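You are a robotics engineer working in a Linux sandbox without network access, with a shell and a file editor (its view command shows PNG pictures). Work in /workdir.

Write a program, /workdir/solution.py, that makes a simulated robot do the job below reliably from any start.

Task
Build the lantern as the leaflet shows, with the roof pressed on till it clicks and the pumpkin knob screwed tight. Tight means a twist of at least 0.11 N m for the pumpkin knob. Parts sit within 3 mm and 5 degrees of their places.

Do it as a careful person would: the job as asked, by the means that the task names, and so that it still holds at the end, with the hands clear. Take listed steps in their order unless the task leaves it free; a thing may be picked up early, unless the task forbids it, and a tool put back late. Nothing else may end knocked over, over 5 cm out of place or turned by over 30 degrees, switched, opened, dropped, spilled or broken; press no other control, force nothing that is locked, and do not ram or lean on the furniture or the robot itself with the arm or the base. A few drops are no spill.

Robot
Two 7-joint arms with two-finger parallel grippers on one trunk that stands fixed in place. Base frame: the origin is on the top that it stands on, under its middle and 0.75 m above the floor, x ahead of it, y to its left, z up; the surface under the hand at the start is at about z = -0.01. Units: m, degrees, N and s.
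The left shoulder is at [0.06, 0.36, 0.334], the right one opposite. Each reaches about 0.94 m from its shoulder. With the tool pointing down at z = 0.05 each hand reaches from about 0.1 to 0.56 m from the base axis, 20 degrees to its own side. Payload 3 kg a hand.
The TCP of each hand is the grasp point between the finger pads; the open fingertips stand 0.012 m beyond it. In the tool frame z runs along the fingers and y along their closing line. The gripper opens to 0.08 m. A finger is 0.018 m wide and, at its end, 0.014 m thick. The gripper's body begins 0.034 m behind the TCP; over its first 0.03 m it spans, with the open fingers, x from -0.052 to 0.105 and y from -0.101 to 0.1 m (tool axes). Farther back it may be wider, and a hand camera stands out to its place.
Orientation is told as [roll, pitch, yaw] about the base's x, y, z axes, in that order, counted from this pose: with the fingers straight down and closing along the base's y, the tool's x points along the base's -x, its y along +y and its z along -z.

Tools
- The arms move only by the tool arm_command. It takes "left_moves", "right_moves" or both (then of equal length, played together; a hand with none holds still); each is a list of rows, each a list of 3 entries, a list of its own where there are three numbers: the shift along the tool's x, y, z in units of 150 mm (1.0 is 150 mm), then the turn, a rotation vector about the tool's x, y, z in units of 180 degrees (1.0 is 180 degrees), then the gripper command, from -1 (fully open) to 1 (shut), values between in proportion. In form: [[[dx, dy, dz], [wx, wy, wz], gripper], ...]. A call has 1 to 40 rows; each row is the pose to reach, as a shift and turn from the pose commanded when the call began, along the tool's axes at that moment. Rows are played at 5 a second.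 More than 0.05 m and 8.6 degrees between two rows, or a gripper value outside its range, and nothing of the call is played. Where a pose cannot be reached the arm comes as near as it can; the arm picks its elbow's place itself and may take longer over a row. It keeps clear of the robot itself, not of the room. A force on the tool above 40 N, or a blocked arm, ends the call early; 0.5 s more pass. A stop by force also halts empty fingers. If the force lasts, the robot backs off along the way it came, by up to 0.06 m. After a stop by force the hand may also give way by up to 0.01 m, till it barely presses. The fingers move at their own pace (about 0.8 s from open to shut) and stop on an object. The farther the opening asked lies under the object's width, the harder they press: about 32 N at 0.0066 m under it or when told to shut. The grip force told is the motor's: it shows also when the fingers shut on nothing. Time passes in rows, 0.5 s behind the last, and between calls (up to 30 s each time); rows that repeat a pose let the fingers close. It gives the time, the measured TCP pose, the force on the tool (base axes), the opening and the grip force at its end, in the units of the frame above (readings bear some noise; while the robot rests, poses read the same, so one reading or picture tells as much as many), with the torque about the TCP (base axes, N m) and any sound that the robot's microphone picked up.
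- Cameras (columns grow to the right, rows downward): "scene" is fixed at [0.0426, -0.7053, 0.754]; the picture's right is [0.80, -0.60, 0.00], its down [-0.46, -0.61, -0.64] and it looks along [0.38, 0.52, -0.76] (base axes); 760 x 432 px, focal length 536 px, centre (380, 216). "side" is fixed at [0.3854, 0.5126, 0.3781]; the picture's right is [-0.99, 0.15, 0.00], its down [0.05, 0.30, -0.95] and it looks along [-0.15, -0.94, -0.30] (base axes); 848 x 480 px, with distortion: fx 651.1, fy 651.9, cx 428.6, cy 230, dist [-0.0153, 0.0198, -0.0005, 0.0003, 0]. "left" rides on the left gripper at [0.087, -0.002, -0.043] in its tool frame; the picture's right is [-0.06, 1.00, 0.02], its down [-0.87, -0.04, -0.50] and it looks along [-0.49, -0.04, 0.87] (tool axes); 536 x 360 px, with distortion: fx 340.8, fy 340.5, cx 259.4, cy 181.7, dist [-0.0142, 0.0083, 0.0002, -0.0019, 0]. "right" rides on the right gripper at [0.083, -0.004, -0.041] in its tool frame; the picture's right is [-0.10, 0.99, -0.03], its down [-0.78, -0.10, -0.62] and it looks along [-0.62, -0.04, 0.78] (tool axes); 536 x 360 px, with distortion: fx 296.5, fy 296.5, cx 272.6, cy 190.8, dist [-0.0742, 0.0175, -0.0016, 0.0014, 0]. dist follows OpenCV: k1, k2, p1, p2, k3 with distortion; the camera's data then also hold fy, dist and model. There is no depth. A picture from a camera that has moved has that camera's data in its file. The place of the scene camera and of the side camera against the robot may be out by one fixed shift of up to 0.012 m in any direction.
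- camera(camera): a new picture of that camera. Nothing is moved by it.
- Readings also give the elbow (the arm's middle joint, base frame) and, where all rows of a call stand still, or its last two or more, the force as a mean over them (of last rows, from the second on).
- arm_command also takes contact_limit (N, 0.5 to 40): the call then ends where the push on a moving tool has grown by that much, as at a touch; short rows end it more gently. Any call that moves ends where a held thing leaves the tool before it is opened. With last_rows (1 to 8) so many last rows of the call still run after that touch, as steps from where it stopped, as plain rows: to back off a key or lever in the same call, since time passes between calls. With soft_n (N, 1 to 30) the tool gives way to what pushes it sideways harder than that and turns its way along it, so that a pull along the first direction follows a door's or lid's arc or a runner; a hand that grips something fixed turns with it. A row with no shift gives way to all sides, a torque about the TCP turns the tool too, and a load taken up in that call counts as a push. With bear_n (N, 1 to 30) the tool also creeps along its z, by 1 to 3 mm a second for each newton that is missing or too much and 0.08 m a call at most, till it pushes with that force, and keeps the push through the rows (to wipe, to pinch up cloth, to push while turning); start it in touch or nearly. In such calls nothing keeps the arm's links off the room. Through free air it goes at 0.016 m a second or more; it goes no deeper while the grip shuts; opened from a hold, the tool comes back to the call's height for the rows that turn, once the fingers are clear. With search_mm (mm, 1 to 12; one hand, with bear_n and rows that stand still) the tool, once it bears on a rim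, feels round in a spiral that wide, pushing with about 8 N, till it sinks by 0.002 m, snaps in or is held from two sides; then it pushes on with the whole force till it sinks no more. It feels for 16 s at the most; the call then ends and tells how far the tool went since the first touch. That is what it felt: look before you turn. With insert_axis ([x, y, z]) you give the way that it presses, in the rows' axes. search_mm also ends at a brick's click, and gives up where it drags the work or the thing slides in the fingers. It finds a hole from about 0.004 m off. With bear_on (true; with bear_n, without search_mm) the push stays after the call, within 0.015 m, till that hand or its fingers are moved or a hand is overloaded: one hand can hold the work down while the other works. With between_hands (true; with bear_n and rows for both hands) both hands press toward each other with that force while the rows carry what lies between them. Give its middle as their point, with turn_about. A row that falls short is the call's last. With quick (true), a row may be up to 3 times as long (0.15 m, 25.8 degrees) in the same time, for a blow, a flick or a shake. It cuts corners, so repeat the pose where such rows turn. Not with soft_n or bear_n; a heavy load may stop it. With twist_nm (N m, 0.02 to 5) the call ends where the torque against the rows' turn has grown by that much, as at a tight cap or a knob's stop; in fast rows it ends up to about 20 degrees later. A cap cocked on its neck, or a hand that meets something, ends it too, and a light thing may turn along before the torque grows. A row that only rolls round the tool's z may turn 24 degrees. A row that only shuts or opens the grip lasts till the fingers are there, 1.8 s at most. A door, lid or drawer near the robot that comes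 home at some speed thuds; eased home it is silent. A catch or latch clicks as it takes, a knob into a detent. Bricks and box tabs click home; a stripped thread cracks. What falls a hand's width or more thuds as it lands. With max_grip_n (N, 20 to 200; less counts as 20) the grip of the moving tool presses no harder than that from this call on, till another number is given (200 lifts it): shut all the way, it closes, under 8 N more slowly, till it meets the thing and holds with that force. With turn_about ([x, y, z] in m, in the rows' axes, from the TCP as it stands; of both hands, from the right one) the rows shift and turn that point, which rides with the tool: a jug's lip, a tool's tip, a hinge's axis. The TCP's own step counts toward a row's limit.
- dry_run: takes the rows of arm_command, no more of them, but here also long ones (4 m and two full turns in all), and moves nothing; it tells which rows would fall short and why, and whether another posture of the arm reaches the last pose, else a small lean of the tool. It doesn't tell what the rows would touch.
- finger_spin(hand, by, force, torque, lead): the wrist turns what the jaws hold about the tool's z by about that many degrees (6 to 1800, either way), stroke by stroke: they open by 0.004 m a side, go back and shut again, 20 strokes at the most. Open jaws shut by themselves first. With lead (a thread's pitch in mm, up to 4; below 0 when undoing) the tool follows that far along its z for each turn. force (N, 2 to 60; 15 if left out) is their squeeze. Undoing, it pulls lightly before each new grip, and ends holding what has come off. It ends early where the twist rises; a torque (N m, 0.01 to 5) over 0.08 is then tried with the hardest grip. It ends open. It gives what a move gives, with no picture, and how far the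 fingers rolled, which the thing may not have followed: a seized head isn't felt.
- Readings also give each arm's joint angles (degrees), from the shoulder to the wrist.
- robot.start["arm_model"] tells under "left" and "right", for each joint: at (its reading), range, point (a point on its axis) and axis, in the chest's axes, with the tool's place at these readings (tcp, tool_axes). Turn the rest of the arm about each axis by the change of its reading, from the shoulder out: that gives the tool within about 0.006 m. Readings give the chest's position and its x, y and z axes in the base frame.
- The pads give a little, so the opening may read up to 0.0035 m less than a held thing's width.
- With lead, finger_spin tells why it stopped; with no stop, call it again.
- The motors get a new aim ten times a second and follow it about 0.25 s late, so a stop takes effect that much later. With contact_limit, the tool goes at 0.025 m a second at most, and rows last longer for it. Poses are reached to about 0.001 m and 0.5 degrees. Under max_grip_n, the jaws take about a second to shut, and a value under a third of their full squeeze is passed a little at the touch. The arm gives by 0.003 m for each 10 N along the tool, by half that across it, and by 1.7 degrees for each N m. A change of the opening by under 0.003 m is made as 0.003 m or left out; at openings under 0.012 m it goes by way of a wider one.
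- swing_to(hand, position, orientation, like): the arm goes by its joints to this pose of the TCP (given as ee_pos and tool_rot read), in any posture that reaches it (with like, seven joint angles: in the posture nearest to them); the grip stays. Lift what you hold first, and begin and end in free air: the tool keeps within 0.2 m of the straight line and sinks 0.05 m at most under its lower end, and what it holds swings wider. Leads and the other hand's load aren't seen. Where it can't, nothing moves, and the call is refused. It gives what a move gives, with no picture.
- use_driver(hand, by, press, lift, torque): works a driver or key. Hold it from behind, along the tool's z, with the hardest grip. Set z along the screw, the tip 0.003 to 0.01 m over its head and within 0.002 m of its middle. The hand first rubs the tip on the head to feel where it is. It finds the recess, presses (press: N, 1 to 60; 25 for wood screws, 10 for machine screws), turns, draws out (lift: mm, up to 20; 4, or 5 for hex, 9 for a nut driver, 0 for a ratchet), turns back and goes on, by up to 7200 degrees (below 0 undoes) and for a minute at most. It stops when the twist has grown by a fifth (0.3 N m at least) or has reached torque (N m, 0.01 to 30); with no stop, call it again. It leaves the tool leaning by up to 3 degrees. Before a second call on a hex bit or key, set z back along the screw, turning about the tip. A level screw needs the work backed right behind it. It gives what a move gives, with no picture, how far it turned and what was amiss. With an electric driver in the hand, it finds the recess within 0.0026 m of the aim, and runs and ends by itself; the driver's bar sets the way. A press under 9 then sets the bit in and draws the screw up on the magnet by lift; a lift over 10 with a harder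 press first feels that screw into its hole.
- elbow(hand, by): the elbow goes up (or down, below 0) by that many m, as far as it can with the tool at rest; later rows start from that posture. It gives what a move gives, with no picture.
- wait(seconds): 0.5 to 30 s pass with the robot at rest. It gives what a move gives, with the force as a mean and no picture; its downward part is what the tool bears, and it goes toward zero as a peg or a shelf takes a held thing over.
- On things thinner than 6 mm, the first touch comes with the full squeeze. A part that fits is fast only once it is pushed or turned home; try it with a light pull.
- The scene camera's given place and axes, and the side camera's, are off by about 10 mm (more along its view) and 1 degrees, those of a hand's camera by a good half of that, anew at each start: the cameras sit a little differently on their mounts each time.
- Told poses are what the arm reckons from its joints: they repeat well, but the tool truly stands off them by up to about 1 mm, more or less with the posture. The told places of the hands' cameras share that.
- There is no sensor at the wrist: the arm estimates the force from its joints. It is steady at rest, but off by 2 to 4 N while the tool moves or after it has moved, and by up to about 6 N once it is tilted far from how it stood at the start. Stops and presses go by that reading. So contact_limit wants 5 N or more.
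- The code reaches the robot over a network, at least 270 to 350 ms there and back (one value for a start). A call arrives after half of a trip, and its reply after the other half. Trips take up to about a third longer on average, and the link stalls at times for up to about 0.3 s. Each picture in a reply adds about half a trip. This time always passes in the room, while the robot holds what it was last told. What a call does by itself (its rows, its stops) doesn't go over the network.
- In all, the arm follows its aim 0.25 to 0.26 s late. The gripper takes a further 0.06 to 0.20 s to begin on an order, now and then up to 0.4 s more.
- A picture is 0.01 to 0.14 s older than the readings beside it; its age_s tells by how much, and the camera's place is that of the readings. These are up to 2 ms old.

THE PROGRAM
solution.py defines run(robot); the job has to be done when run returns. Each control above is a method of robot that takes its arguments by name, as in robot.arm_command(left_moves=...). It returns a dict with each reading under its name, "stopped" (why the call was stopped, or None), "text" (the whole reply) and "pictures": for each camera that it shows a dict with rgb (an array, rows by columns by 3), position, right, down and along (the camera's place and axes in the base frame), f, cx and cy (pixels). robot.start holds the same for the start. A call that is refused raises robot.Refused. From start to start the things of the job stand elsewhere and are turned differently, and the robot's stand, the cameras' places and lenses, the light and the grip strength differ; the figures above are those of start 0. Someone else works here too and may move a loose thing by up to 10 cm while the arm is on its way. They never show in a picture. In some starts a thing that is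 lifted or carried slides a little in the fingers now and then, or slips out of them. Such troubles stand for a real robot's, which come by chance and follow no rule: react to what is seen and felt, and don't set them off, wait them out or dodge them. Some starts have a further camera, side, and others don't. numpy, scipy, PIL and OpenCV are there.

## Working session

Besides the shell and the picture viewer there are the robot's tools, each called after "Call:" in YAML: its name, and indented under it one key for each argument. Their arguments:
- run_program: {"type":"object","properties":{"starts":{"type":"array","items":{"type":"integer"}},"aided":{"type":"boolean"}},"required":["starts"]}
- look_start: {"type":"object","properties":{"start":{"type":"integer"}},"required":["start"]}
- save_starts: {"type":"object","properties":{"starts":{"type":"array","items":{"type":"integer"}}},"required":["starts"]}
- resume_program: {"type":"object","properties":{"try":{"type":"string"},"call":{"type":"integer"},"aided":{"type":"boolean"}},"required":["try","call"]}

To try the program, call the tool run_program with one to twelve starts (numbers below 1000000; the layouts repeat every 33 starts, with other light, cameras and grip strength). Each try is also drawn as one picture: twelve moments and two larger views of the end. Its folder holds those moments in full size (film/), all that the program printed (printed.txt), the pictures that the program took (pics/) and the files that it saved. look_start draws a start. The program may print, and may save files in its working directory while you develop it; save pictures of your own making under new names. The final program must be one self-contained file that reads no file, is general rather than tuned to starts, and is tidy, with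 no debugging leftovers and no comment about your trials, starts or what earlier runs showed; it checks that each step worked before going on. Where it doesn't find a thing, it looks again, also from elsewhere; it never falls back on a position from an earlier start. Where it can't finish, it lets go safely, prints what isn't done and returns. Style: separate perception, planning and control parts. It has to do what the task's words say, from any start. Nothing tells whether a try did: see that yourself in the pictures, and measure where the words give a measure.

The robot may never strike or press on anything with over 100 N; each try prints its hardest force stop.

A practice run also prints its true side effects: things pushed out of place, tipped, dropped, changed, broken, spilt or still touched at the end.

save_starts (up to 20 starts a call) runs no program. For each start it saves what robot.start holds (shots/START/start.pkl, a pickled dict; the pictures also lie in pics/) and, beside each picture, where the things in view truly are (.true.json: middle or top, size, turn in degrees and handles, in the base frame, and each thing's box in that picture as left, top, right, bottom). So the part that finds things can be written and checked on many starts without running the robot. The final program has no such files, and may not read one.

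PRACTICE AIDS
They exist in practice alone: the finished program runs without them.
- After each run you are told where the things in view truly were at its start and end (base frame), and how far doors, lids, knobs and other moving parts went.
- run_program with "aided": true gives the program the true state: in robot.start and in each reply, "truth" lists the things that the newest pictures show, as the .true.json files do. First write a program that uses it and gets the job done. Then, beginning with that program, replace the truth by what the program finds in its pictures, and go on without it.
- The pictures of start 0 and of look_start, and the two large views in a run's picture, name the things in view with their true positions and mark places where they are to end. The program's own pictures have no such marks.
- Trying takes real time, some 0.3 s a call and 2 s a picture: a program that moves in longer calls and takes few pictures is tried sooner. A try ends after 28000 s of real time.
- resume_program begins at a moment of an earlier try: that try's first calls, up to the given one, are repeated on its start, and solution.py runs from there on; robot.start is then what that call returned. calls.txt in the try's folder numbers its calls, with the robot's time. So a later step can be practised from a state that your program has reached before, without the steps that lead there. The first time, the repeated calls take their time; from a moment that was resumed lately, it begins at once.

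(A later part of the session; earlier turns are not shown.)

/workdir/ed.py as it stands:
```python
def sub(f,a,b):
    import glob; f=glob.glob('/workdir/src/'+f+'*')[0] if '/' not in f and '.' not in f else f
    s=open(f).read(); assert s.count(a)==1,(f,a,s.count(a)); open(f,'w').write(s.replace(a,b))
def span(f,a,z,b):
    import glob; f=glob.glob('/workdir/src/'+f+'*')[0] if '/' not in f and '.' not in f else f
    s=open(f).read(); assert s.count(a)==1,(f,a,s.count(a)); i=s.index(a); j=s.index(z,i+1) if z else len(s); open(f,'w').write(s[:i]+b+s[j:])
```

Call:
run_program:
  starts: [0,1,2,3,5,6,7,8]
  aided: true

```text
start 0: the program ran to its end; ended at 277 s after 133 calls; force stops 0; side effects: none; picture: runs/022_start0/film.png
truly, at the start (base frame, m): lantern frame middle [0.293, -0.24, 0.036], turned -95.0 degrees; battery candle middle [0.054, -0.24, 0.026], turned -137.0 degrees; orange pane middle [0.349, 0.002, 0.035], turned 125.0 degrees; green pane middle [0.273, -0.05, 0.035], turned -55.0 degrees; purple pane middle [0.236, -0.076, 0.035], turned -55.0 degrees; yellow pane middle [0.315, -0.021, 0.035], turned 125.0 degrees; lantern roof middle [0.233, -0.436, 0.021], turned -85.0 degrees; pumpkin knob middle [0.328, -0.361, 0.005], turned -142.0 degrees; lantern leaflet middle [0.586, -0.286, 0.123], turned -97.0 degrees; thumb knob middle [0.406, 0.062, 0.01], turned 81.0 degrees; pane holder middle [0.294, -0.036, -0.001], turned -55.0 degrees; green spider leg middle [0.375, 0.139, 0.023], turned -95.0 degrees; sweet dish middle [0.481, 0.188, 0.005], turned 85.0 degrees; green spider leg middle [0.333, 0.142, 0.023], turned -95.0 degrees
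truly, at the end (base frame, m): lantern frame middle [0.293, -0.24, 0.036], turned -95.0 degrees; battery candle middle [0.054, -0.24, 0.026], turned -137.0 degrees; orange pane middle [0.349, 0.002, 0.035], turned 125.0 degrees; green pane middle [0.273, -0.05, 0.035], turned -55.0 degrees; purple pane middle [0.236, -0.076, 0.035], turned -55.0 degrees; yellow pane middle [0.315, -0.021, 0.035], turned 125.0 degrees; lantern roof middle [0.233, -0.436, 0.021], turned -85.0 degrees; pumpkin knob middle [0.328, -0.361, 0.005], turned -142.0 degrees; pane holder middle [0.294, -0.036, -0.001], turned -55.0 degrees; skeleton leg middle [0.098, -0.554, 0.035], turned -95.0 degrees; green spider leg middle [0.249, 0.149, 0.023], turned -95.0 degrees; skeleton arm middle [0.173, -0.581, 0.086], turned -95.0 degrees; limb holder middle [0.172, -0.585, 0.025], turned -95.0 degrees; skeleton leg middle [0.094, -0.602, 0.035], turned -95.0 degrees; skeleton arm middle [0.217, -0.584, 0.086], turned -95.0 degrees; thumb knob middle [0.406, 0.062, 0.01], turned 81.0 degrees

start 1: the program ran to its end; ended at 1253 s after 716 calls; force stops 1, the hardest at 40 N; side effects: none; picture: runs/022_start1/film.png
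truly, at the start (base frame, m): lantern frame middle [0.362, -0.481, 0.042], turned -85.0 degrees; battery candle middle [0.449, -0.59, 0.031], turned -3.0 degrees; orange pane middle [0.308, -0.336, 0.04], turned 81.0 degrees; green pane middle [0.403, -0.351, 0.04], turned 81.0 degrees; purple pane middle [0.444, -0.357, 0.04], turned -99.0 degrees; yellow pane middle [0.353, -0.343, 0.04], turned -99.0 degrees; lantern roof middle [0.182, -0.625, 0.027], turned -23.0 degrees; pumpkin knob middle [0.45, -0.464, 0.01], turned 179.0 degrees; spider leaflet middle [0.618, 0.122, 0.128], turned -86.0 degrees; pane holder middle [0.378, -0.347, 0.005], turned -99.0 degrees; sweet dish middle [0.472, -0.059, 0.01], turned 94.0 degrees; lantern leaflet middle [0.632, -0.407, 0.128], turned -92.0 degrees; thumb knob middle [0.43, -0.143, 0.015], turned 96.0 degrees; green spider leg middle [0.373, -0.109, 0.028], turned -86.0 degrees; skeleton arm middle [0.329, -0.847, 0.091], turned -86.0 degrees; skeleton arm middle [0.285, -0.85, 0.091], turned -86.0 degrees
truly, at the end (base frame, m): lantern frame middle [0.342, -0.501, 0.042], turned 58.0 degrees; battery candle middle [0.341, -0.501, 0.045], turned 165.0 degrees; orange pane middle [0.383, -0.526, 0.048], turned -122.0 degrees; green pane middle [0.367, -0.46, 0.048], turned 148.0 degrees; purple pane middle [0.301, -0.475, 0.048], turned 58.0 degrees; yellow pane middle [0.316, -0.542, 0.048], turned -32.0 degrees; lantern roof middle [0.342, -0.501, 0.112], turned 148.0 degrees; pumpkin knob middle [0.342, -0.501, 0.149], turned -50.0 degrees; pane holder middle [0.376, -0.347, 0.005], turned -99.0 degrees; thumb knob middle [0.43, -0.143, 0.015], turned 96.0 degrees; green spider leg middle [0.373, -0.109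, 0.028], turned -86.0 degrees; green spider leg middle [0.331, -0.111, 0.028], turned -86.0 degrees; green spider leg middle [0.289, -0.114, 0.028], turned -86.0 degrees; green spider leg middle [0.247, -0.117, 0.028], turned -86.0 degrees; green leg holder middle [0.308, -0.085, 0.008], turned -86.0 degrees; lantern leaflet middle [0.632, -0.407, 0.128], turned -92.0 degrees

start 2: the program ran to its end; ended at 932 s after 538 calls; force stops 0; side effects: none; picture: runs/022_start2/film.png
truly, at the start (base frame, m): lantern frame middle [0.328, -0.143, 0.039], turned -30.0 degrees; battery candle middle [0.143, -0.075, 0.028], turned 46.0 degrees; orange pane middle [0.27, 0.025, 0.037], turned 84.0 degrees; green pane middle [0.366, 0.015, 0.037], turned 84.0 degrees; purple pane middle [0.407, 0.01, 0.037], turned -96.0 degrees; yellow pane middle [0.316, 0.02, 0.037], turned -96.0 degrees; lantern roof middle [0.332, -0.311, 0.024], turned -100.0 degrees; pumpkin knob middle [0.176, -0.197, 0.007], turned 163.0 degrees; lantern leaflet middle [0.593, -0.085, 0.125], turned -77.0 degrees; skeleton arm middle [0.316, -0.529, 0.088], turned -84.0 degrees; skeleton leaflet middle [0.527, -0.667, 0.125], turned -79.0 degrees; thumb knob middle [0.417, 0.125, 0.012], turned 98.0 degrees; limb holder middle [0.272, -0.537, 0.028], turned -84.0 degrees; pane holder middle [0.341, 0.018, 0.002], turned -96.0 degrees; sweet dish middle [0.435, 0.253, 0.007], turned 97.0 degrees; green spider leg middle [0.337, 0.211, 0.025], turned -84.0 degrees
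truly, at the end (base frame, m): lantern frame middle [0.331, -0.143, 0.039], turned 178.0 degrees; battery candle middle [0.33, -0.143, 0.042], turned 49.0 degrees; orange pane middle [0.332, -0.095, 0.045], turned -2.0 degrees; green pane middle [0.282, -0.142, 0.045], turned -92.0 degrees; purple pane middle [0.329, -0.192, 0.045], turned 178.0 degrees; yellow pane middle [0.379, -0.145, 0.045], turned 88.0 degrees; lantern roof middle [0.331, -0.143, 0.109], turned -2.0 degrees; pumpkin knob middle [0.331, -0.143, 0.146], turned 11.0 degrees; pane holder middle [0.341, 0.018, 0.002], turned -96.0 degrees; lantern leaflet middle [0.593, -0.085, 0.125], turned -77.0 degrees; skeleton arm middle [0.316, -0.529, 0.088], turned -84.0 degrees; thumb knob middle [0.417, 0.125, 0.012], turned 98.0 degrees; limb holder middle [0.272, -0.537, 0.028], turned -84.0 degrees; skeleton leg middle [0.194, -0.521, 0.037], turned -84.0 degrees; green spider leg middle [0.295, 0.207, 0.025], turned -84.0 degrees; green spider leg middle [0.253, 0.203, 0.025], turned -84.0 degrees

start 3: the program ran to its end; ended at 753 s after 463 calls; force stops 0; side effects: none; picture: runs/022_start3/film.png
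truly, at the start (base frame, m): lantern frame middle [0.296, -0.17, 0.04], turned 77.0 degrees; battery candle middle [0.126, -0.217, 0.029], turned 129.0 degrees; orange pane middle [0.374, -0.391, 0.038], turned 94.0 degrees; green pane middle [0.237, -0.401, 0.038], turned -86.0 degrees; purple pane middle [0.333, -0.394, 0.038], turned 94.0 degrees; yellow pane middle [0.283, -0.398, 0.038], turned -86.0 degrees; lantern roof middle [0.244, -0.01, 0.025], turned 94.0 degrees; pumpkin knob middle [0.156, -0.127, 0.008], turned 156.0 degrees; skeleton arm middle [0.191, -0.557, 0.089], turned -96.0 degrees; skeleton leaflet middle [0.397, -0.75, 0.126], turned -46.0 degrees; pane holder middle [0.308, -0.396, 0.003], turned -86.0 degrees; skeleton arm middle [0.147, -0.553, 0.089], turned -96.0 degrees; lantern leaflet middle [0.541, -0.267, 0.126], turned -91.0 degrees; limb holder middle [0.146, -0.556, 0.029], turned -96.0 degrees; thumb knob middle [0.421, 0.07, 0.013], turned 35.0 degrees; skeleton leg middle [0.072, -0.524, 0.038], turned -96.0 degrees
truly, at the end (base frame, m): lantern frame middle [0.296, -0.17, 0.04], turned 77.0 degrees; battery candle middle [0.296, -0.171, 0.043], turned 161.0 degrees; orange pane middle [0.287, -0.217, 0.122], turned -11.0 degrees; green pane middle [0.342, -0.181, 0.046], turned 77.0 degrees; purple pane middle [0.306, -0.123, 0.046], turned 167.0 degrees; yellow pane middle [0.249, -0.159, 0.046], turned -103.0 degrees; lantern roof middle [0.244, -0.01, 0.025], turned 94.0 degrees; pumpkin knob middle [0.156, -0.127, 0.008], turned 156.0 degrees; thumb knob middle [0.421, 0.07, 0.013], turned 35.0 degrees; green spider leg middle [0.281, 0.171, 0.026], turned -96.0 degrees; green spider leg middle [0.239, 0.176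, 0.026], turned -96.0 degrees; lantern leaflet middle [0.541, -0.267, 0.126], turned -91.0 degrees

start 5: the program ran to its end; ended at 997 s after 559 calls; force stops 0; side effects: none; picture: runs/022_start5/film.png
truly, at the start (base frame, m): lantern frame middle [0.308, -0.135, 0.043], turned -121.0 degrees; battery candle middle [0.16, -0.119, 0.033], turned -59.0 degrees; orange pane middle [0.353, -0.309, 0.042], turned -98.0 degrees; green pane middle [0.262, -0.295, 0.042], turned 82.0 degrees; purple pane middle [0.303, -0.301, 0.042], turned -98.0 degrees; yellow pane middle [0.399, -0.316, 0.042], turned 82.0 degrees; lantern roof middle [0.222, 0.061, 0.028], turned -7.0 degrees; pumpkin knob middle [0.117, -0.191, 0.012], turned 132.0 degrees; lantern leaflet middle [0.571, -0.126, 0.13], turned -97.0 degrees; skeleton arm middle [0.266, -0.47, 0.093], turned -90.0 degrees; skeleton arm middle [0.222, -0.471, 0.093], turned -90.0 degrees; skeleton leaflet middle [0.422, -0.663, 0.13], turned -94.0 degrees; limb holder middle [0.221, -0.475, 0.032], turned -90.0 degrees; skeleton leg middle [0.145, -0.499, 0.042], turned -90.0 degrees; thumb knob middle [0.452, 0.15, 0.017], turned 57.0 degrees; skeleton leg middle [0.144, -0.451, 0.042], turned -90.0 degrees
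truly, at the end (base frame, m): lantern frame middle [0.31, -0.135, 0.043], turned -47.0 degrees; battery candle middle [0.31, -0.135, 0.047], turned 122.0 degrees; orange pane middle [0.344, -0.169, 0.05], turned 43.0 degrees; green pane middle [0.345, -0.101, 0.05], turned 133.0 degrees; purple pane middle [0.277, -0.1, 0.05], turned -137.0 degrees; yellow pane middle [0.276, -0.168, 0.05], turned 133.0 degrees; lantern roof middle [0.31, -0.135, 0.113], turned 43.0 degrees; pumpkin knob middle [0.31, -0.135, 0.15], turned -139.0 degrees; pane holder middle [0.33, -0.305, 0.006], turned 81.0 degrees; lantern leaflet middle [0.571, -0.126, 0.13], turned -97.0 degrees; skeleton arm middle [0.266, -0.47, 0.093], turned -90.0 degrees; skeleton arm middle [0.222, -0.471, 0.093], turned -90.0 degrees; limb holder middle [0.221, -0.475, 0.032], turned -90.0 degrees; skeleton leg middle [0.144, -0.451, 0.042], turned -90.0 degrees; thumb knob middle [0.452, 0.15, 0.017], turned 57.0 degrees; skeleton leg middle [0.145, -0.499, 0.042], turned -90.0 degrees

start 6: the program ran to its end; ended at 865 s after 449 calls; force stops 0; side effects: none; picture: runs/022_start6/film.png
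truly, at the start (base frame, m): lantern frame middle [0.357, -0.325, 0.037], turned -130.0 degrees; battery candle middle [0.176, -0.439, 0.027], turned -105.0 degrees; orange pane middle [0.243, -0.536, 0.036], turned 87.0 degrees; green pane middle [0.339, -0.541, 0.036], turned 87.0 degrees; purple pane middle [0.289, -0.539, 0.036], turned -93.0 degrees; yellow pane middle [0.381, -0.544, 0.036], turned -93.0 degrees; lantern roof middle [0.297, -0.146, 0.022], turned -92.0 degrees; pumpkin knob middle [0.065, -0.478, 0.006], turned 48.0 degrees; skeleton arm middle [0.279, -0.69, 0.087], turned -86.0 degrees; pane holder middle [0.314, -0.54, 0.0], turned -93.0 degrees; thumb knob middle [0.424, -0.017, 0.011], turned 82.0 degrees; skeleton arm middle [0.235, -0.693, 0.087], turned -86.0 degrees; green spider leg middle [0.325, 0.048, 0.024], turned -86.0 degrees; sweet dish middle [0.424, 0.098, 0.006], turned 94.0 degrees; limb holder middle [0.235, -0.697, 0.026], turned -86.0 degrees; lantern leaflet middle [0.579, -0.281, 0.124], turned -94.0 degrees
truly, at the end (base frame, m): lantern frame middle [0.356, -0.325, 0.037], turned -130.0 degrees; battery candle middle [0.356, -0.325, 0.041], turned -68.0 degrees; orange pane middle [0.326, -0.361, 0.044], turned 140.0 degrees; green pane middle [0.394, -0.356, 0.044], turned -130.0 degrees; purple pane middle [0.387, -0.288, 0.044], turned -40.0 degrees; yellow pane middle [0.32, -0.294, 0.044], turned 50.0 degrees; lantern roof middle [0.356, -0.325, 0.108], turned -130.0 degrees; pumpkin knob middle [0.065, -0.478, 0.006], turned 48.0 degrees; skull middle [0.018, -0.717, 0.014], turned -96.0 degrees; skeleton leg middle [0.157, -0.678, 0.036], turned -86.0 degrees; skeleton leg middle [0.16, -0.726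, 0.036], turned -86.0 degrees; skeleton arm middle [0.235, -0.693, 0.087], turned -86.0 degrees; limb holder middle [0.235, -0.697, 0.026], turned -86.0 degrees; vertebra middle [0.021, -0.813, -0.003], turned -60.0 degrees; pane holder middle [0.313, -0.54, 0.0], turned -94.0 degrees; skeleton arm middle [0.279, -0.69, 0.087], turned -86.0 degrees

start 7: the program ran to its end; ended at 766 s after 459 calls; force stops 0; side effects: lantern knob is still touched; picture: runs/022_start7/film.png
truly, at the start (base frame, m): lantern frame middle [0.314, -0.271, 0.043], turned -94.0 degrees; battery candle middle [0.175, -0.244, 0.032], turned -42.0 degrees; orange pane middle [0.328, -0.017, 0.041], turned 120.0 degrees; green pane middle [0.248, -0.063, 0.041], turned -60.0 degrees; purple pane middle [0.292, -0.038, 0.041], turned 120.0 degrees; yellow pane middle [0.208, -0.086, 0.041], turned -60.0 degrees; lantern roof middle [0.298, -0.439, 0.028], turned -88.0 degrees; pumpkin knob middle [0.162, -0.45, 0.011], turned -123.0 degrees; lantern leaflet middle [0.569, -0.221, 0.129], turned -88.0 degrees; thumb knob middle [0.454, 0.043, 0.016], turned 99.0 degrees; skeleton arm middle [0.23, -0.632, 0.092], turned -90.0 degrees; sweet dish middle [0.427, 0.134, 0.011], turned 88.0 degrees; green spider leg middle [0.331, 0.101, 0.029], turned -90.0 degrees; skeleton arm middle [0.186, -0.632, 0.092], turned -90.0 degrees; green spider leg middle [0.289, 0.102, 0.029], turned -90.0 degrees; pane holder middle [0.27, -0.05, 0.006], turned -60.0 degrees
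truly, at the end (base frame, m): lantern frame middle [0.314, -0.271, 0.043], turned -94.0 degrees; battery candle middle [0.314, -0.271, 0.046], turned -153.0 degrees; orange pane middle [0.266, -0.268, 0.049], turned -94.0 degrees; green pane middle [0.311, -0.319, 0.049], turned 176.0 degrees; purple pane middle [0.362, -0.273, 0.049], turned 86.0 degrees; yellow pane middle [0.316, -0.223, 0.049], turned 176.0 degrees; lantern roof middle [0.314, -0.271, 0.113], turned 86.0 degrees; pumpkin knob middle [0.379, -0.131, 0.056], turned -47.0 degrees; pane holder middle [0.27, -0.052, 0.006], turned -58.0 degrees; thumb knob middle [0.454, 0.043, 0.016], turned 99.0 degrees; lantern leaflet middle [0.569, -0.221, 0.129], turned -88.0 degrees; green spider leg middle [0.331, 0.101, 0.029], turned -90.0 degrees; green spider leg middle [0.289, 0.102, 0.029], turned -90.0 degrees; green spider leg middle [0.247, 0.102, 0.029], turned -90.0 degrees; sweet dish middle [0.427, 0.134, 0.011], turned 88.0 degrees; green leg holder middle [0.268, 0.13, 0.009], turned -90.0 degrees

start 8: the program ran to its end; ended at 1918 s after 1363 calls; force stops 0; side effects: lantern pane purple is still touched; picture: runs/022_start8/film.png
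truly, at the start (base frame, m): lantern frame middle [0.303, -0.141, 0.041], turned 98.0 degrees; battery candle middle [0.078, -0.141, 0.031], turned -23.0 degrees; orange pane middle [0.237, -0.009, 0.04], turned 97.0 degrees; green pane middle [0.374, 0.007, 0.04], turned -83.0 degrees; purple pane middle [0.333, 0.002, 0.04], turned 97.0 degrees; yellow pane middle [0.28, -0.004, 0.039], turned -83.0 degrees; lantern roof middle [0.338, -0.4, 0.026], turned 178.0 degrees; pumpkin knob middle [0.169, -0.209, 0.01], turned -137.0 degrees; lantern leaflet middle [0.57, -0.097, 0.128], turned -80.0 degrees; skeleton arm middle [0.303, -0.553, 0.091], turned -85.0 degrees; skeleton arm middle [0.259, -0.557, 0.091], turned -85.0 degrees; skeleton leaflet middle [0.506, -0.683, 0.128], turned -78.0 degrees; thumb knob middle [0.366, 0.096, 0.015], turned 110.0 degrees; limb holder middle [0.259, -0.561, 0.03], turned -85.0 degrees; pane holder middle [0.308, -0.001, 0.004], turned -83.0 degrees; skeleton leg middle [0.18, -0.545, 0.04], turned -85.0 degrees
truly, at the end (base frame, m): lantern frame middle [0.303, -0.141, 0.041], turned 98.0 degrees; battery candle middle [0.303, -0.141, 0.045], turned -44.0 degrees; orange pane middle [0.237, -0.009, 0.04], turned 97.0 degrees; green pane middle [0.374, 0.007, 0.04], turned -83.0 degrees; purple pane middle [0.352, -0.131, 0.13], turned 100.0 degrees; yellow pane middle [0.295, -0.094, 0.048], turned -171.0 degrees; lantern roof middle [0.338, -0.4, 0.026], turned 178.0 degrees; pumpkin knob middle [0.169, -0.209, 0.01], turned -137.0 degrees; pane holder middle [0.308, -0.001, 0.004], turned -83.0 degrees; lantern leaflet middle [0.57, -0.097, 0.128], turned -80.0 degrees; thumb knob middle [0.366, 0.096, 0.015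], turned 110.0 degrees; skeleton arm middle [0.303, -0.553, 0.091], turned -85.0 degrees; green spider leg middle [0.328, 0.186, 0.028], turned -85.0 degrees; skeleton arm middle [0.259, -0.557, 0.091], turned -85.0 degrees; green spider leg middle [0.286, 0.182, 0.028], turned -85.0 degrees; green spider leg middle [0.245, 0.178, 0.028], turned -85.0 degrees
```

```bash
cd /workdir; ./dg
```

```text
start0 [candle@68] !the left hand cannot get at the candle that way@74 !the right hand cannot get at the candle that way@84 !the right hand cannot get at the candle that way@94 refused@98 !the left hand cannot get at the candle that way@110 !the right hand cannot get at the candle that way@122 !the left hand cannot get at the candle that way@133 Done: []@133
start1 [candle@67] [yellow@117] [purple@178] [green@240] [orange@302] refused@320 refused@320 refused@323 refused@323 refused@326 refused@326 refused@326 refused@330 refused@332 refused@332 refused@332 refused@332 refused@332 refused@338 refused@338 refused@338 refused@338 refused@338 !the orange pane was not where it had been@345 refused@348 refused@348 refused@348 refused@348 refused@353 refused@353 refused@353 refused@357 refused@357 refused@357 refused@357 refused@357 refused@357 refused@364 refused@364 refused@364 refused@364 refused@364 !the orange pane was not where it had been@371 refused@374 refused@376 refused@376 refused@376 refused@376 refused@376 refused@376 refused@376 refused@376 refused@376 refused@376 refused@376 refused@376 refused@376 refused@376 refused@376 refused@376 refused@376 !the orange pane was not where it had been@395 refused@396 refused@396 refused@396 refused@396 refused@401 refused@401 refused@401 refused@405 refused@405 refused@405 refused@405 refused@405 refused@405 refused@405 refused@405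 refused@405 refused@405 refused@405 [roof@447] <the force on the tool passed@468> ~'snap'}@521 [knob@527] !the knob was not where it had been@559 Done: ['candle', 'yellow pane', 'purple pane', 'green pane', 'orange pane', 'roof', 'knob']@716
start2 [candle@66] [yellow@104] [purple@157] [green@213] [orange@270] [roof@328] ~'snap'}@385 [knob@391] refused@408 Done: ['candle', 'yellow pane', 'purple pane', 'green pane', 'orange pane', 'roof', 'knob']@538
start3 [candle@67] [yellow@117] [purple@211] [green@265] [orange@348] !the orange pane was not where it had been@413 !the orange pane was not where it had been@423 !the orange pane was not where it had been@433 !the orange pane was not where it had been@443 !the orange pane was not where it had been@453 !the orange pane was not where it had been@463 Done: ['candle', 'yellow pane', 'purple pane', 'green pane']@463
start5 [candle@67] !the candle was not where it had been@83 refused@98 [yellow@123] [purple@166] [green@225] [orange@286] !the orange pane was not where it had been@303 [roof@343] ~'snap'}@385 [knob@391] Done: ['candle', 'yellow pane', 'purple pane', 'green pane', 'orange pane', 'roof', 'knob']@559
start6 [candle@64] refused@78 refused@80 !the candle was not where it had been@92 [yellow@127] [purple@188] [green@233] <the held thing left the tool@245> SLIP green pane [-0. -4. 39.]@248 !the green pane slipped out of the fingers@248 [orange@300] [roof@356] ~'snap'}@404 [knob@410] !the right hand cannot get at the knob that way@418 !the right hand cannot get at the knob that way@424 !the right hand cannot get at the knob that way@429 !the right hand cannot get at the knob that way@438 !the right hand cannot get at the knob that way@444 !the right hand cannot get at the knob that way@449 Done: ['candle', 'yellow pane',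 'purple pane', 'green pane', 'orange pane', 'roof']@449
start7 [candle@67] !the candle was not where it had been@83 [yellow@123] [purple@181] [green@237] [orange@286] refused@306 refused@306 refused@306 refused@306 refused@306 refused@312 refused@312 refused@312 refused@312 refused@312 refused@312 refused@312 refused@312 refused@312 refused@312 refused@312 refused@312 refused@312 [roof@350] ~'snap'}@418 [knob@424] refused@442 refused@444 refused@446 refused@446 refused@446 !the knob was not where it had been@459 !the knob cannot be brought to its seat@459 !the knob cannot be brought to its seat@459 !the knob cannot be brought to its seat@459 !the knob cannot be brought to its seat@459 !the knob cannot be brought to its seat@459 Done: ['candle', 'yellow pane', 'purple pane', 'green pane', 'orange pane', 'roof']@459
start8 [candle@65] [yellow@103] [purple@149] !the purple pane does not go into its seat@380 !the purple pane does not go into its seat@587 refused@594 !the purple pane does not go into its seat@771 !the purple pane does not go into its seat@973 !the purple pane does not go into its seat@1170 !the purple pane does not go into its seat@1363 Done: ['candle', 'yellow pane']@1363
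```

```bash
cd /workdir && python3 - <<'E'
from ed import *
sub('./dg',"out.append(f'refused@{n}')","out+=[f'ref@{n}']*(not out or not out[-1].startswith('ref@'))")
E
for s in 1 2 5; do ./sh $s | sed -n '/STEP knob/,$p' | grep "stroke\|depth\|seated" | sed 's/\],.*//; s/stroke //; s/\(\.[0-9][0-9]\)[0-9]*/\1/; s/depth knob//' | tr '\n' ';'; echo; done; ./sh 2 | tail -52 | grep -v camera | cut -c1-170
```

```text
   [[-0.15,0.1,2.53;0 -0.19;1 -0.03;   [[-0.0,0.23,-5.83;2 -0.02;3 -0.13;4 -0.06;   [[0.12,0.2,-5.04;5 -0.03;6 0.2;7 0.13;   [[0.17,0.19,-3.88;8 0.01;9 -0.08;10 -0.03;   [[0.11,0.2,-2.76;11 -0.02;12 0.06;13 0.03;   [[0.15,0.07,-1.73;14 0.15;15 0.09;16 0.05;   [[0.35,-1.86,-0.44;17 0.06;18 0.32;19 0.32;   [[-1.03,-0.79,-0.33;20 0.0;  seated knob [[-0.45,-1.02,-1.45;
   [[0.42,0.25,2.97;0 -0.06;1 0.13;   [[0.09,-0.1,-4.78;2 -0.11;3 -0.24;4 0.01;   [[0.26,0.03,-3.7;5 0.06;6 0.19;7 0.13;   [[0.23,-0.07,-2.73;8 0.04;9 -0.18;10 -0.11;   [[0.11,-0.02,-1.88;11 0.03;12 -0.06;13 -0.05;   [[0.21,-0.16,-0.62;14 0.06;15 0.02;16 0.00;   [[-0.29,0.35,0.05;17 0.01;18 0.32;19 0.41;   [[-2.86,-0.41,0.07;20 0.16;  seated knob [[-1.6,-0.32,0.35;
   [[0.41,0.26,3.05;0 0.00;1 -0.19;   [[0.42,-0.02,-4.34;2 -0.07;3 0.00;4 -0.07;   [[0.4,-0.25,-3.17;5 0.00;6 -0.24;7 -0.04;   [[0.65,-0.2,-2.12;8 -0.06;9 -0.05;10 -0.00;   [[0.72,-0.09,-1.02;11 0.0;12 0.00;13 0.04;   [[0.87,-0.34,0.16;14 -0.15;15 -0.09;16 0.06;   [[-0.03,-0.12,0.65;17 0.41;18 0.23;19 0.38;   [[-1.98,-0.57,0.83;20 0.35;  seated knob [[-1.56,-0.34,0.35;
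  #499 go left 840.1 [0.3279,-0.1433,0.1488] [-0.3,1.8,-45.1] q [ 71  20 -10 122   6  41  12]  F [-1.0,0.8,0.1] -0.12 g 0.0297 36.1 
  #500 go left 844.6 [0.3281,-0.1434,0.1482] [-0.3,1.6,-165.2] q [ 54  19   8 123  -7  38 -98]  F [-0.1,3.4,0.8] -0.08 g 0.0297 36.0 
  update frame=0/0+28/52 holder=50/50+21/21 roof=208/211+82/110 knob=19/20+14/28
  depth knob [[0.21,-0.16,-0.62],[0.2,-0.15,-1.29],[0.25,-0.16,0.11],[0.16,-0.15,-2.02]]
stroke 14 0.06999999999999999
  #504 go left 848.5 [0.3281,-0.1438,0.1484] [-0.3,1.6,-164.7] q [ 55  19   8 123  -7  38 -98]  F [-0.1,0.2,0.7] 0.02 g 0.0396 0.1 
  #505 go left 852.6 [0.3277,-0.1429,0.148] [-0.3,1.8,-44.8] q [ 70  20  -8 122   6  41  13]  F [-0.4,-0.1,-0.6] -0.07 g 0.0396 0.0 
  #506 go left 854.4 [0.3277,-0.1431,0.148] [-0.3,1.8,-44.8] q [ 70  20  -8 122   6  41  13]  F [-1.1,-0.9,-0.7] -0.07 g 0.0294 36.1 
  #507 go left 858.8 [0.3284,-0.1434,0.1477] [-0.4,1.8,-164.9] q [ 55  19   7 123  -7  38 -98]  F [-0.2,4.4,-0.1] -0.05 g 0.0294 35.6 
stroke 15 0.020000000000000004
  #508 go left 860.3 [0.3282,-0.1445,0.1478] [-0.4,1.8,-164.9] q [ 55  19   7 123  -7  38 -98]  F [-1.1,0.8,-1.0] -0.08 g 0.0396 0.1 
  #509 go left 864.3 [0.3276,-0.1438,0.1481] [-0.5,1.6,-44.8] q [ 71  20  -9 122   6  40  13]  F [-1.5,1.0,0.1] -0.08 g 0.0396 0.1 
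  #510 go left 865.7 [0.3279,-0.1435,0.1479] [-0.4,1.6,-44.8] q [ 71  20  -9 122   6  40  13]  F [-0.5,2.2,0.1] -0.05 g 0.0297 36.0 
  #511 go left 870.2 [0.3281,-0.1435,0.1476] [-0.5,1.6,-165.0] q [ 54  19   8 123  -7  38 -98]  F [0.0,3.9,0.4] -0.07 g 0.0297 36.0 
stroke 16 0.009999999999999995
  #512 go left 871.6 [0.3281,-0.1437,0.1481] [-0.5,1.6,-165.0] q [ 54  19   8 123  -7  38 -98]  F [-0.1,1.3,0.1] -0.23 g 0.0396 0.0 
  #513 go left 875.7 [0.3276,-0.1435,0.1477] [-0.3,1.7,-44.7] q [ 72  20 -10 122   6  40  13]  F [-0.4,0.5,0.3] -0.02 g 0.0396 0.0 
  #514 go left 877.3 [0.3277,-0.1433,0.1477] [-0.3,1.7,-44.8] q [ 72  20 -10 122   6  40  12]  F [0.2,0.9,0.6] -0.03 g 0.0294 35.9 
  #515 go left 882.5 [0.3278,-0.1439,0.1469] [-0.3,1.7,-164.1] q [ 55  19   7 123  -7  38 -97]  F [-0.7,0.6,-0.8] 0.02 g 0.0297 35.7 
  update frame=0/0+0/51 holder=40/48+20/21 roof=14/211+29/109 knob=10/10+11/27
  depth knob [[-0.29,0.35,0.05],[-0.29,0.36,-0.5],[-0.25,0.35,0.7],[-0.32,0.36,-1.14]]
stroke 17 0.01
  #519 go left 887.3 [0.3283,-0.1443,0.1473] [-0.3,1.7,-164.7] q [ 55  19   7 123  -7  38 -98]  F [-0.6,-0.4,0.0] -0.26 g 0.0396 0.0 
  #520 go left 891.4 [0.3275,-0.1434,0.1473] [-0.1,1.7,-44.7] q [ 71  20  -9 122   6  41  13]  F [-0.4,0.3,-1.3] 0.11 g 0.0396 0.1 
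  #521 go left 892.9 [0.328,-0.1431,0.1475] [-0.1,1.7,-44.8] q [ 71  20  -9 122   6  41  13]  F [-0.8,-0.1,-0.8] 0.1 g 0.0294 36.2 
  #522 go left 897.3 [0.3279,-0.1433,0.1462] [0.0,1.5,-164.3] q [ 56  19   6 123  -6  38 -98]  F [-1.2,3.5,1.0] 0.43 g 0.0294 36.3 
stroke 18 0.32
  #523 go left 898.8 [0.328,-0.1439,0.1471] [0.0,1.5,-164.8] q [ 56  19   6 123  -6  38 -98]  F [-0.8,0.5,0.9] 0.01 g 0.0405 0.1 
  #524 go left 902.9 [0.328,-0.1435,0.147] [-0.3,1.8,-45.0] q [ 72  20 -10 122   6  41  12]  F [-0.5,0.7,0.3] -0.06 g 0.0405 0.0 
  #525 go left 904.4 [0.3287,-0.1428,0.1467] [-0.3,1.8,-45.0] q [ 72  20 -10 122   6  41  12]  F [0.9,2.5,0.7] 0.01 g 0.0297 36.1 
  #526 go left 909.5 [0.3281,-0.1437,0.1456] [-0.2,1.8,-164.2] q [ 55  19   7 123  -7  38 -97]  F [-1.9,-0.9,0.2] 0.35 g 0.0297 36.2 
stroke 19 0.41
  #527 go left 911.7 [0.328,-0.1439,0.1464] [-0.2,1.8,-164.8] q [ 55  19   8 123  -7  38 -98]  F [-0.8,1.2,-0.3] 0.11 g 0.0396 0.1 
  #528 go left 915.8 [0.3276,-0.1431,0.1465] [-0.3,1.5,-44.7] q [ 70  20  -8 122   6  40  13]  F [-0.5,0.3,0.8] -0.04 g 0.0396 0.1 
  #529 go left 917.2 [0.3261,-0.1447,0.1468] [-0.1,1.5,-45.0] q [ 70  20  -8 122   5  40  13]  F [-2.4,-3.1,0.5] -0.01 g 0.0297 35.8 
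  #530 go left 922.5 [0.3281,-0.1438,0.1457] [-0.2,1.7,-164.5] q [ 55  19   7 123  -7  38 -97]  F [-1.2,-0.8,0.3] 0.12 g 0.0294 35.9 
  update frame=0/0+2/51 holder=48/48+8/21 roof=13/205+5/109 knob=16/16+16/27
  depth knob [[-2.86,-0.41,0.07],[-2.87,-0.41,-0.07],[-2.86,-0.41,0.19],[-2.87,-0.41,-0.19]]
stroke 20 0.16
  #534 go left 927.2 [0.328,-0.1439,0.1465] [-0.2,1.7,-165.0] q [ 55  19   7 123  -6  38 -98]  F [-0.6,0.1,0.3] -0.05 g 0.0426 0.1 
  #535 go left 929.5 [0.3265,-0.1437,0.2069] [-0.2,1.7,-165.0] q [ 54  13   8 122  -5  45 -99]  F [-0.8,1.2,-0.5] -0.22 g 0.0426 0.0 
  update frame=0/0+2/51 holder=62/63+8/20 roof=11/183+5/112 *knob=41/53+26/29
  seated knob [[-1.6,-0.32,0.35],[-1.61,-0.32,0.02],[-1.61,-0.32,-0.03],[-1.6,-0.32,0.39]]
Done: ['candle','yellow pane','purple pane','green pane','orange pane','roof','knob']
```

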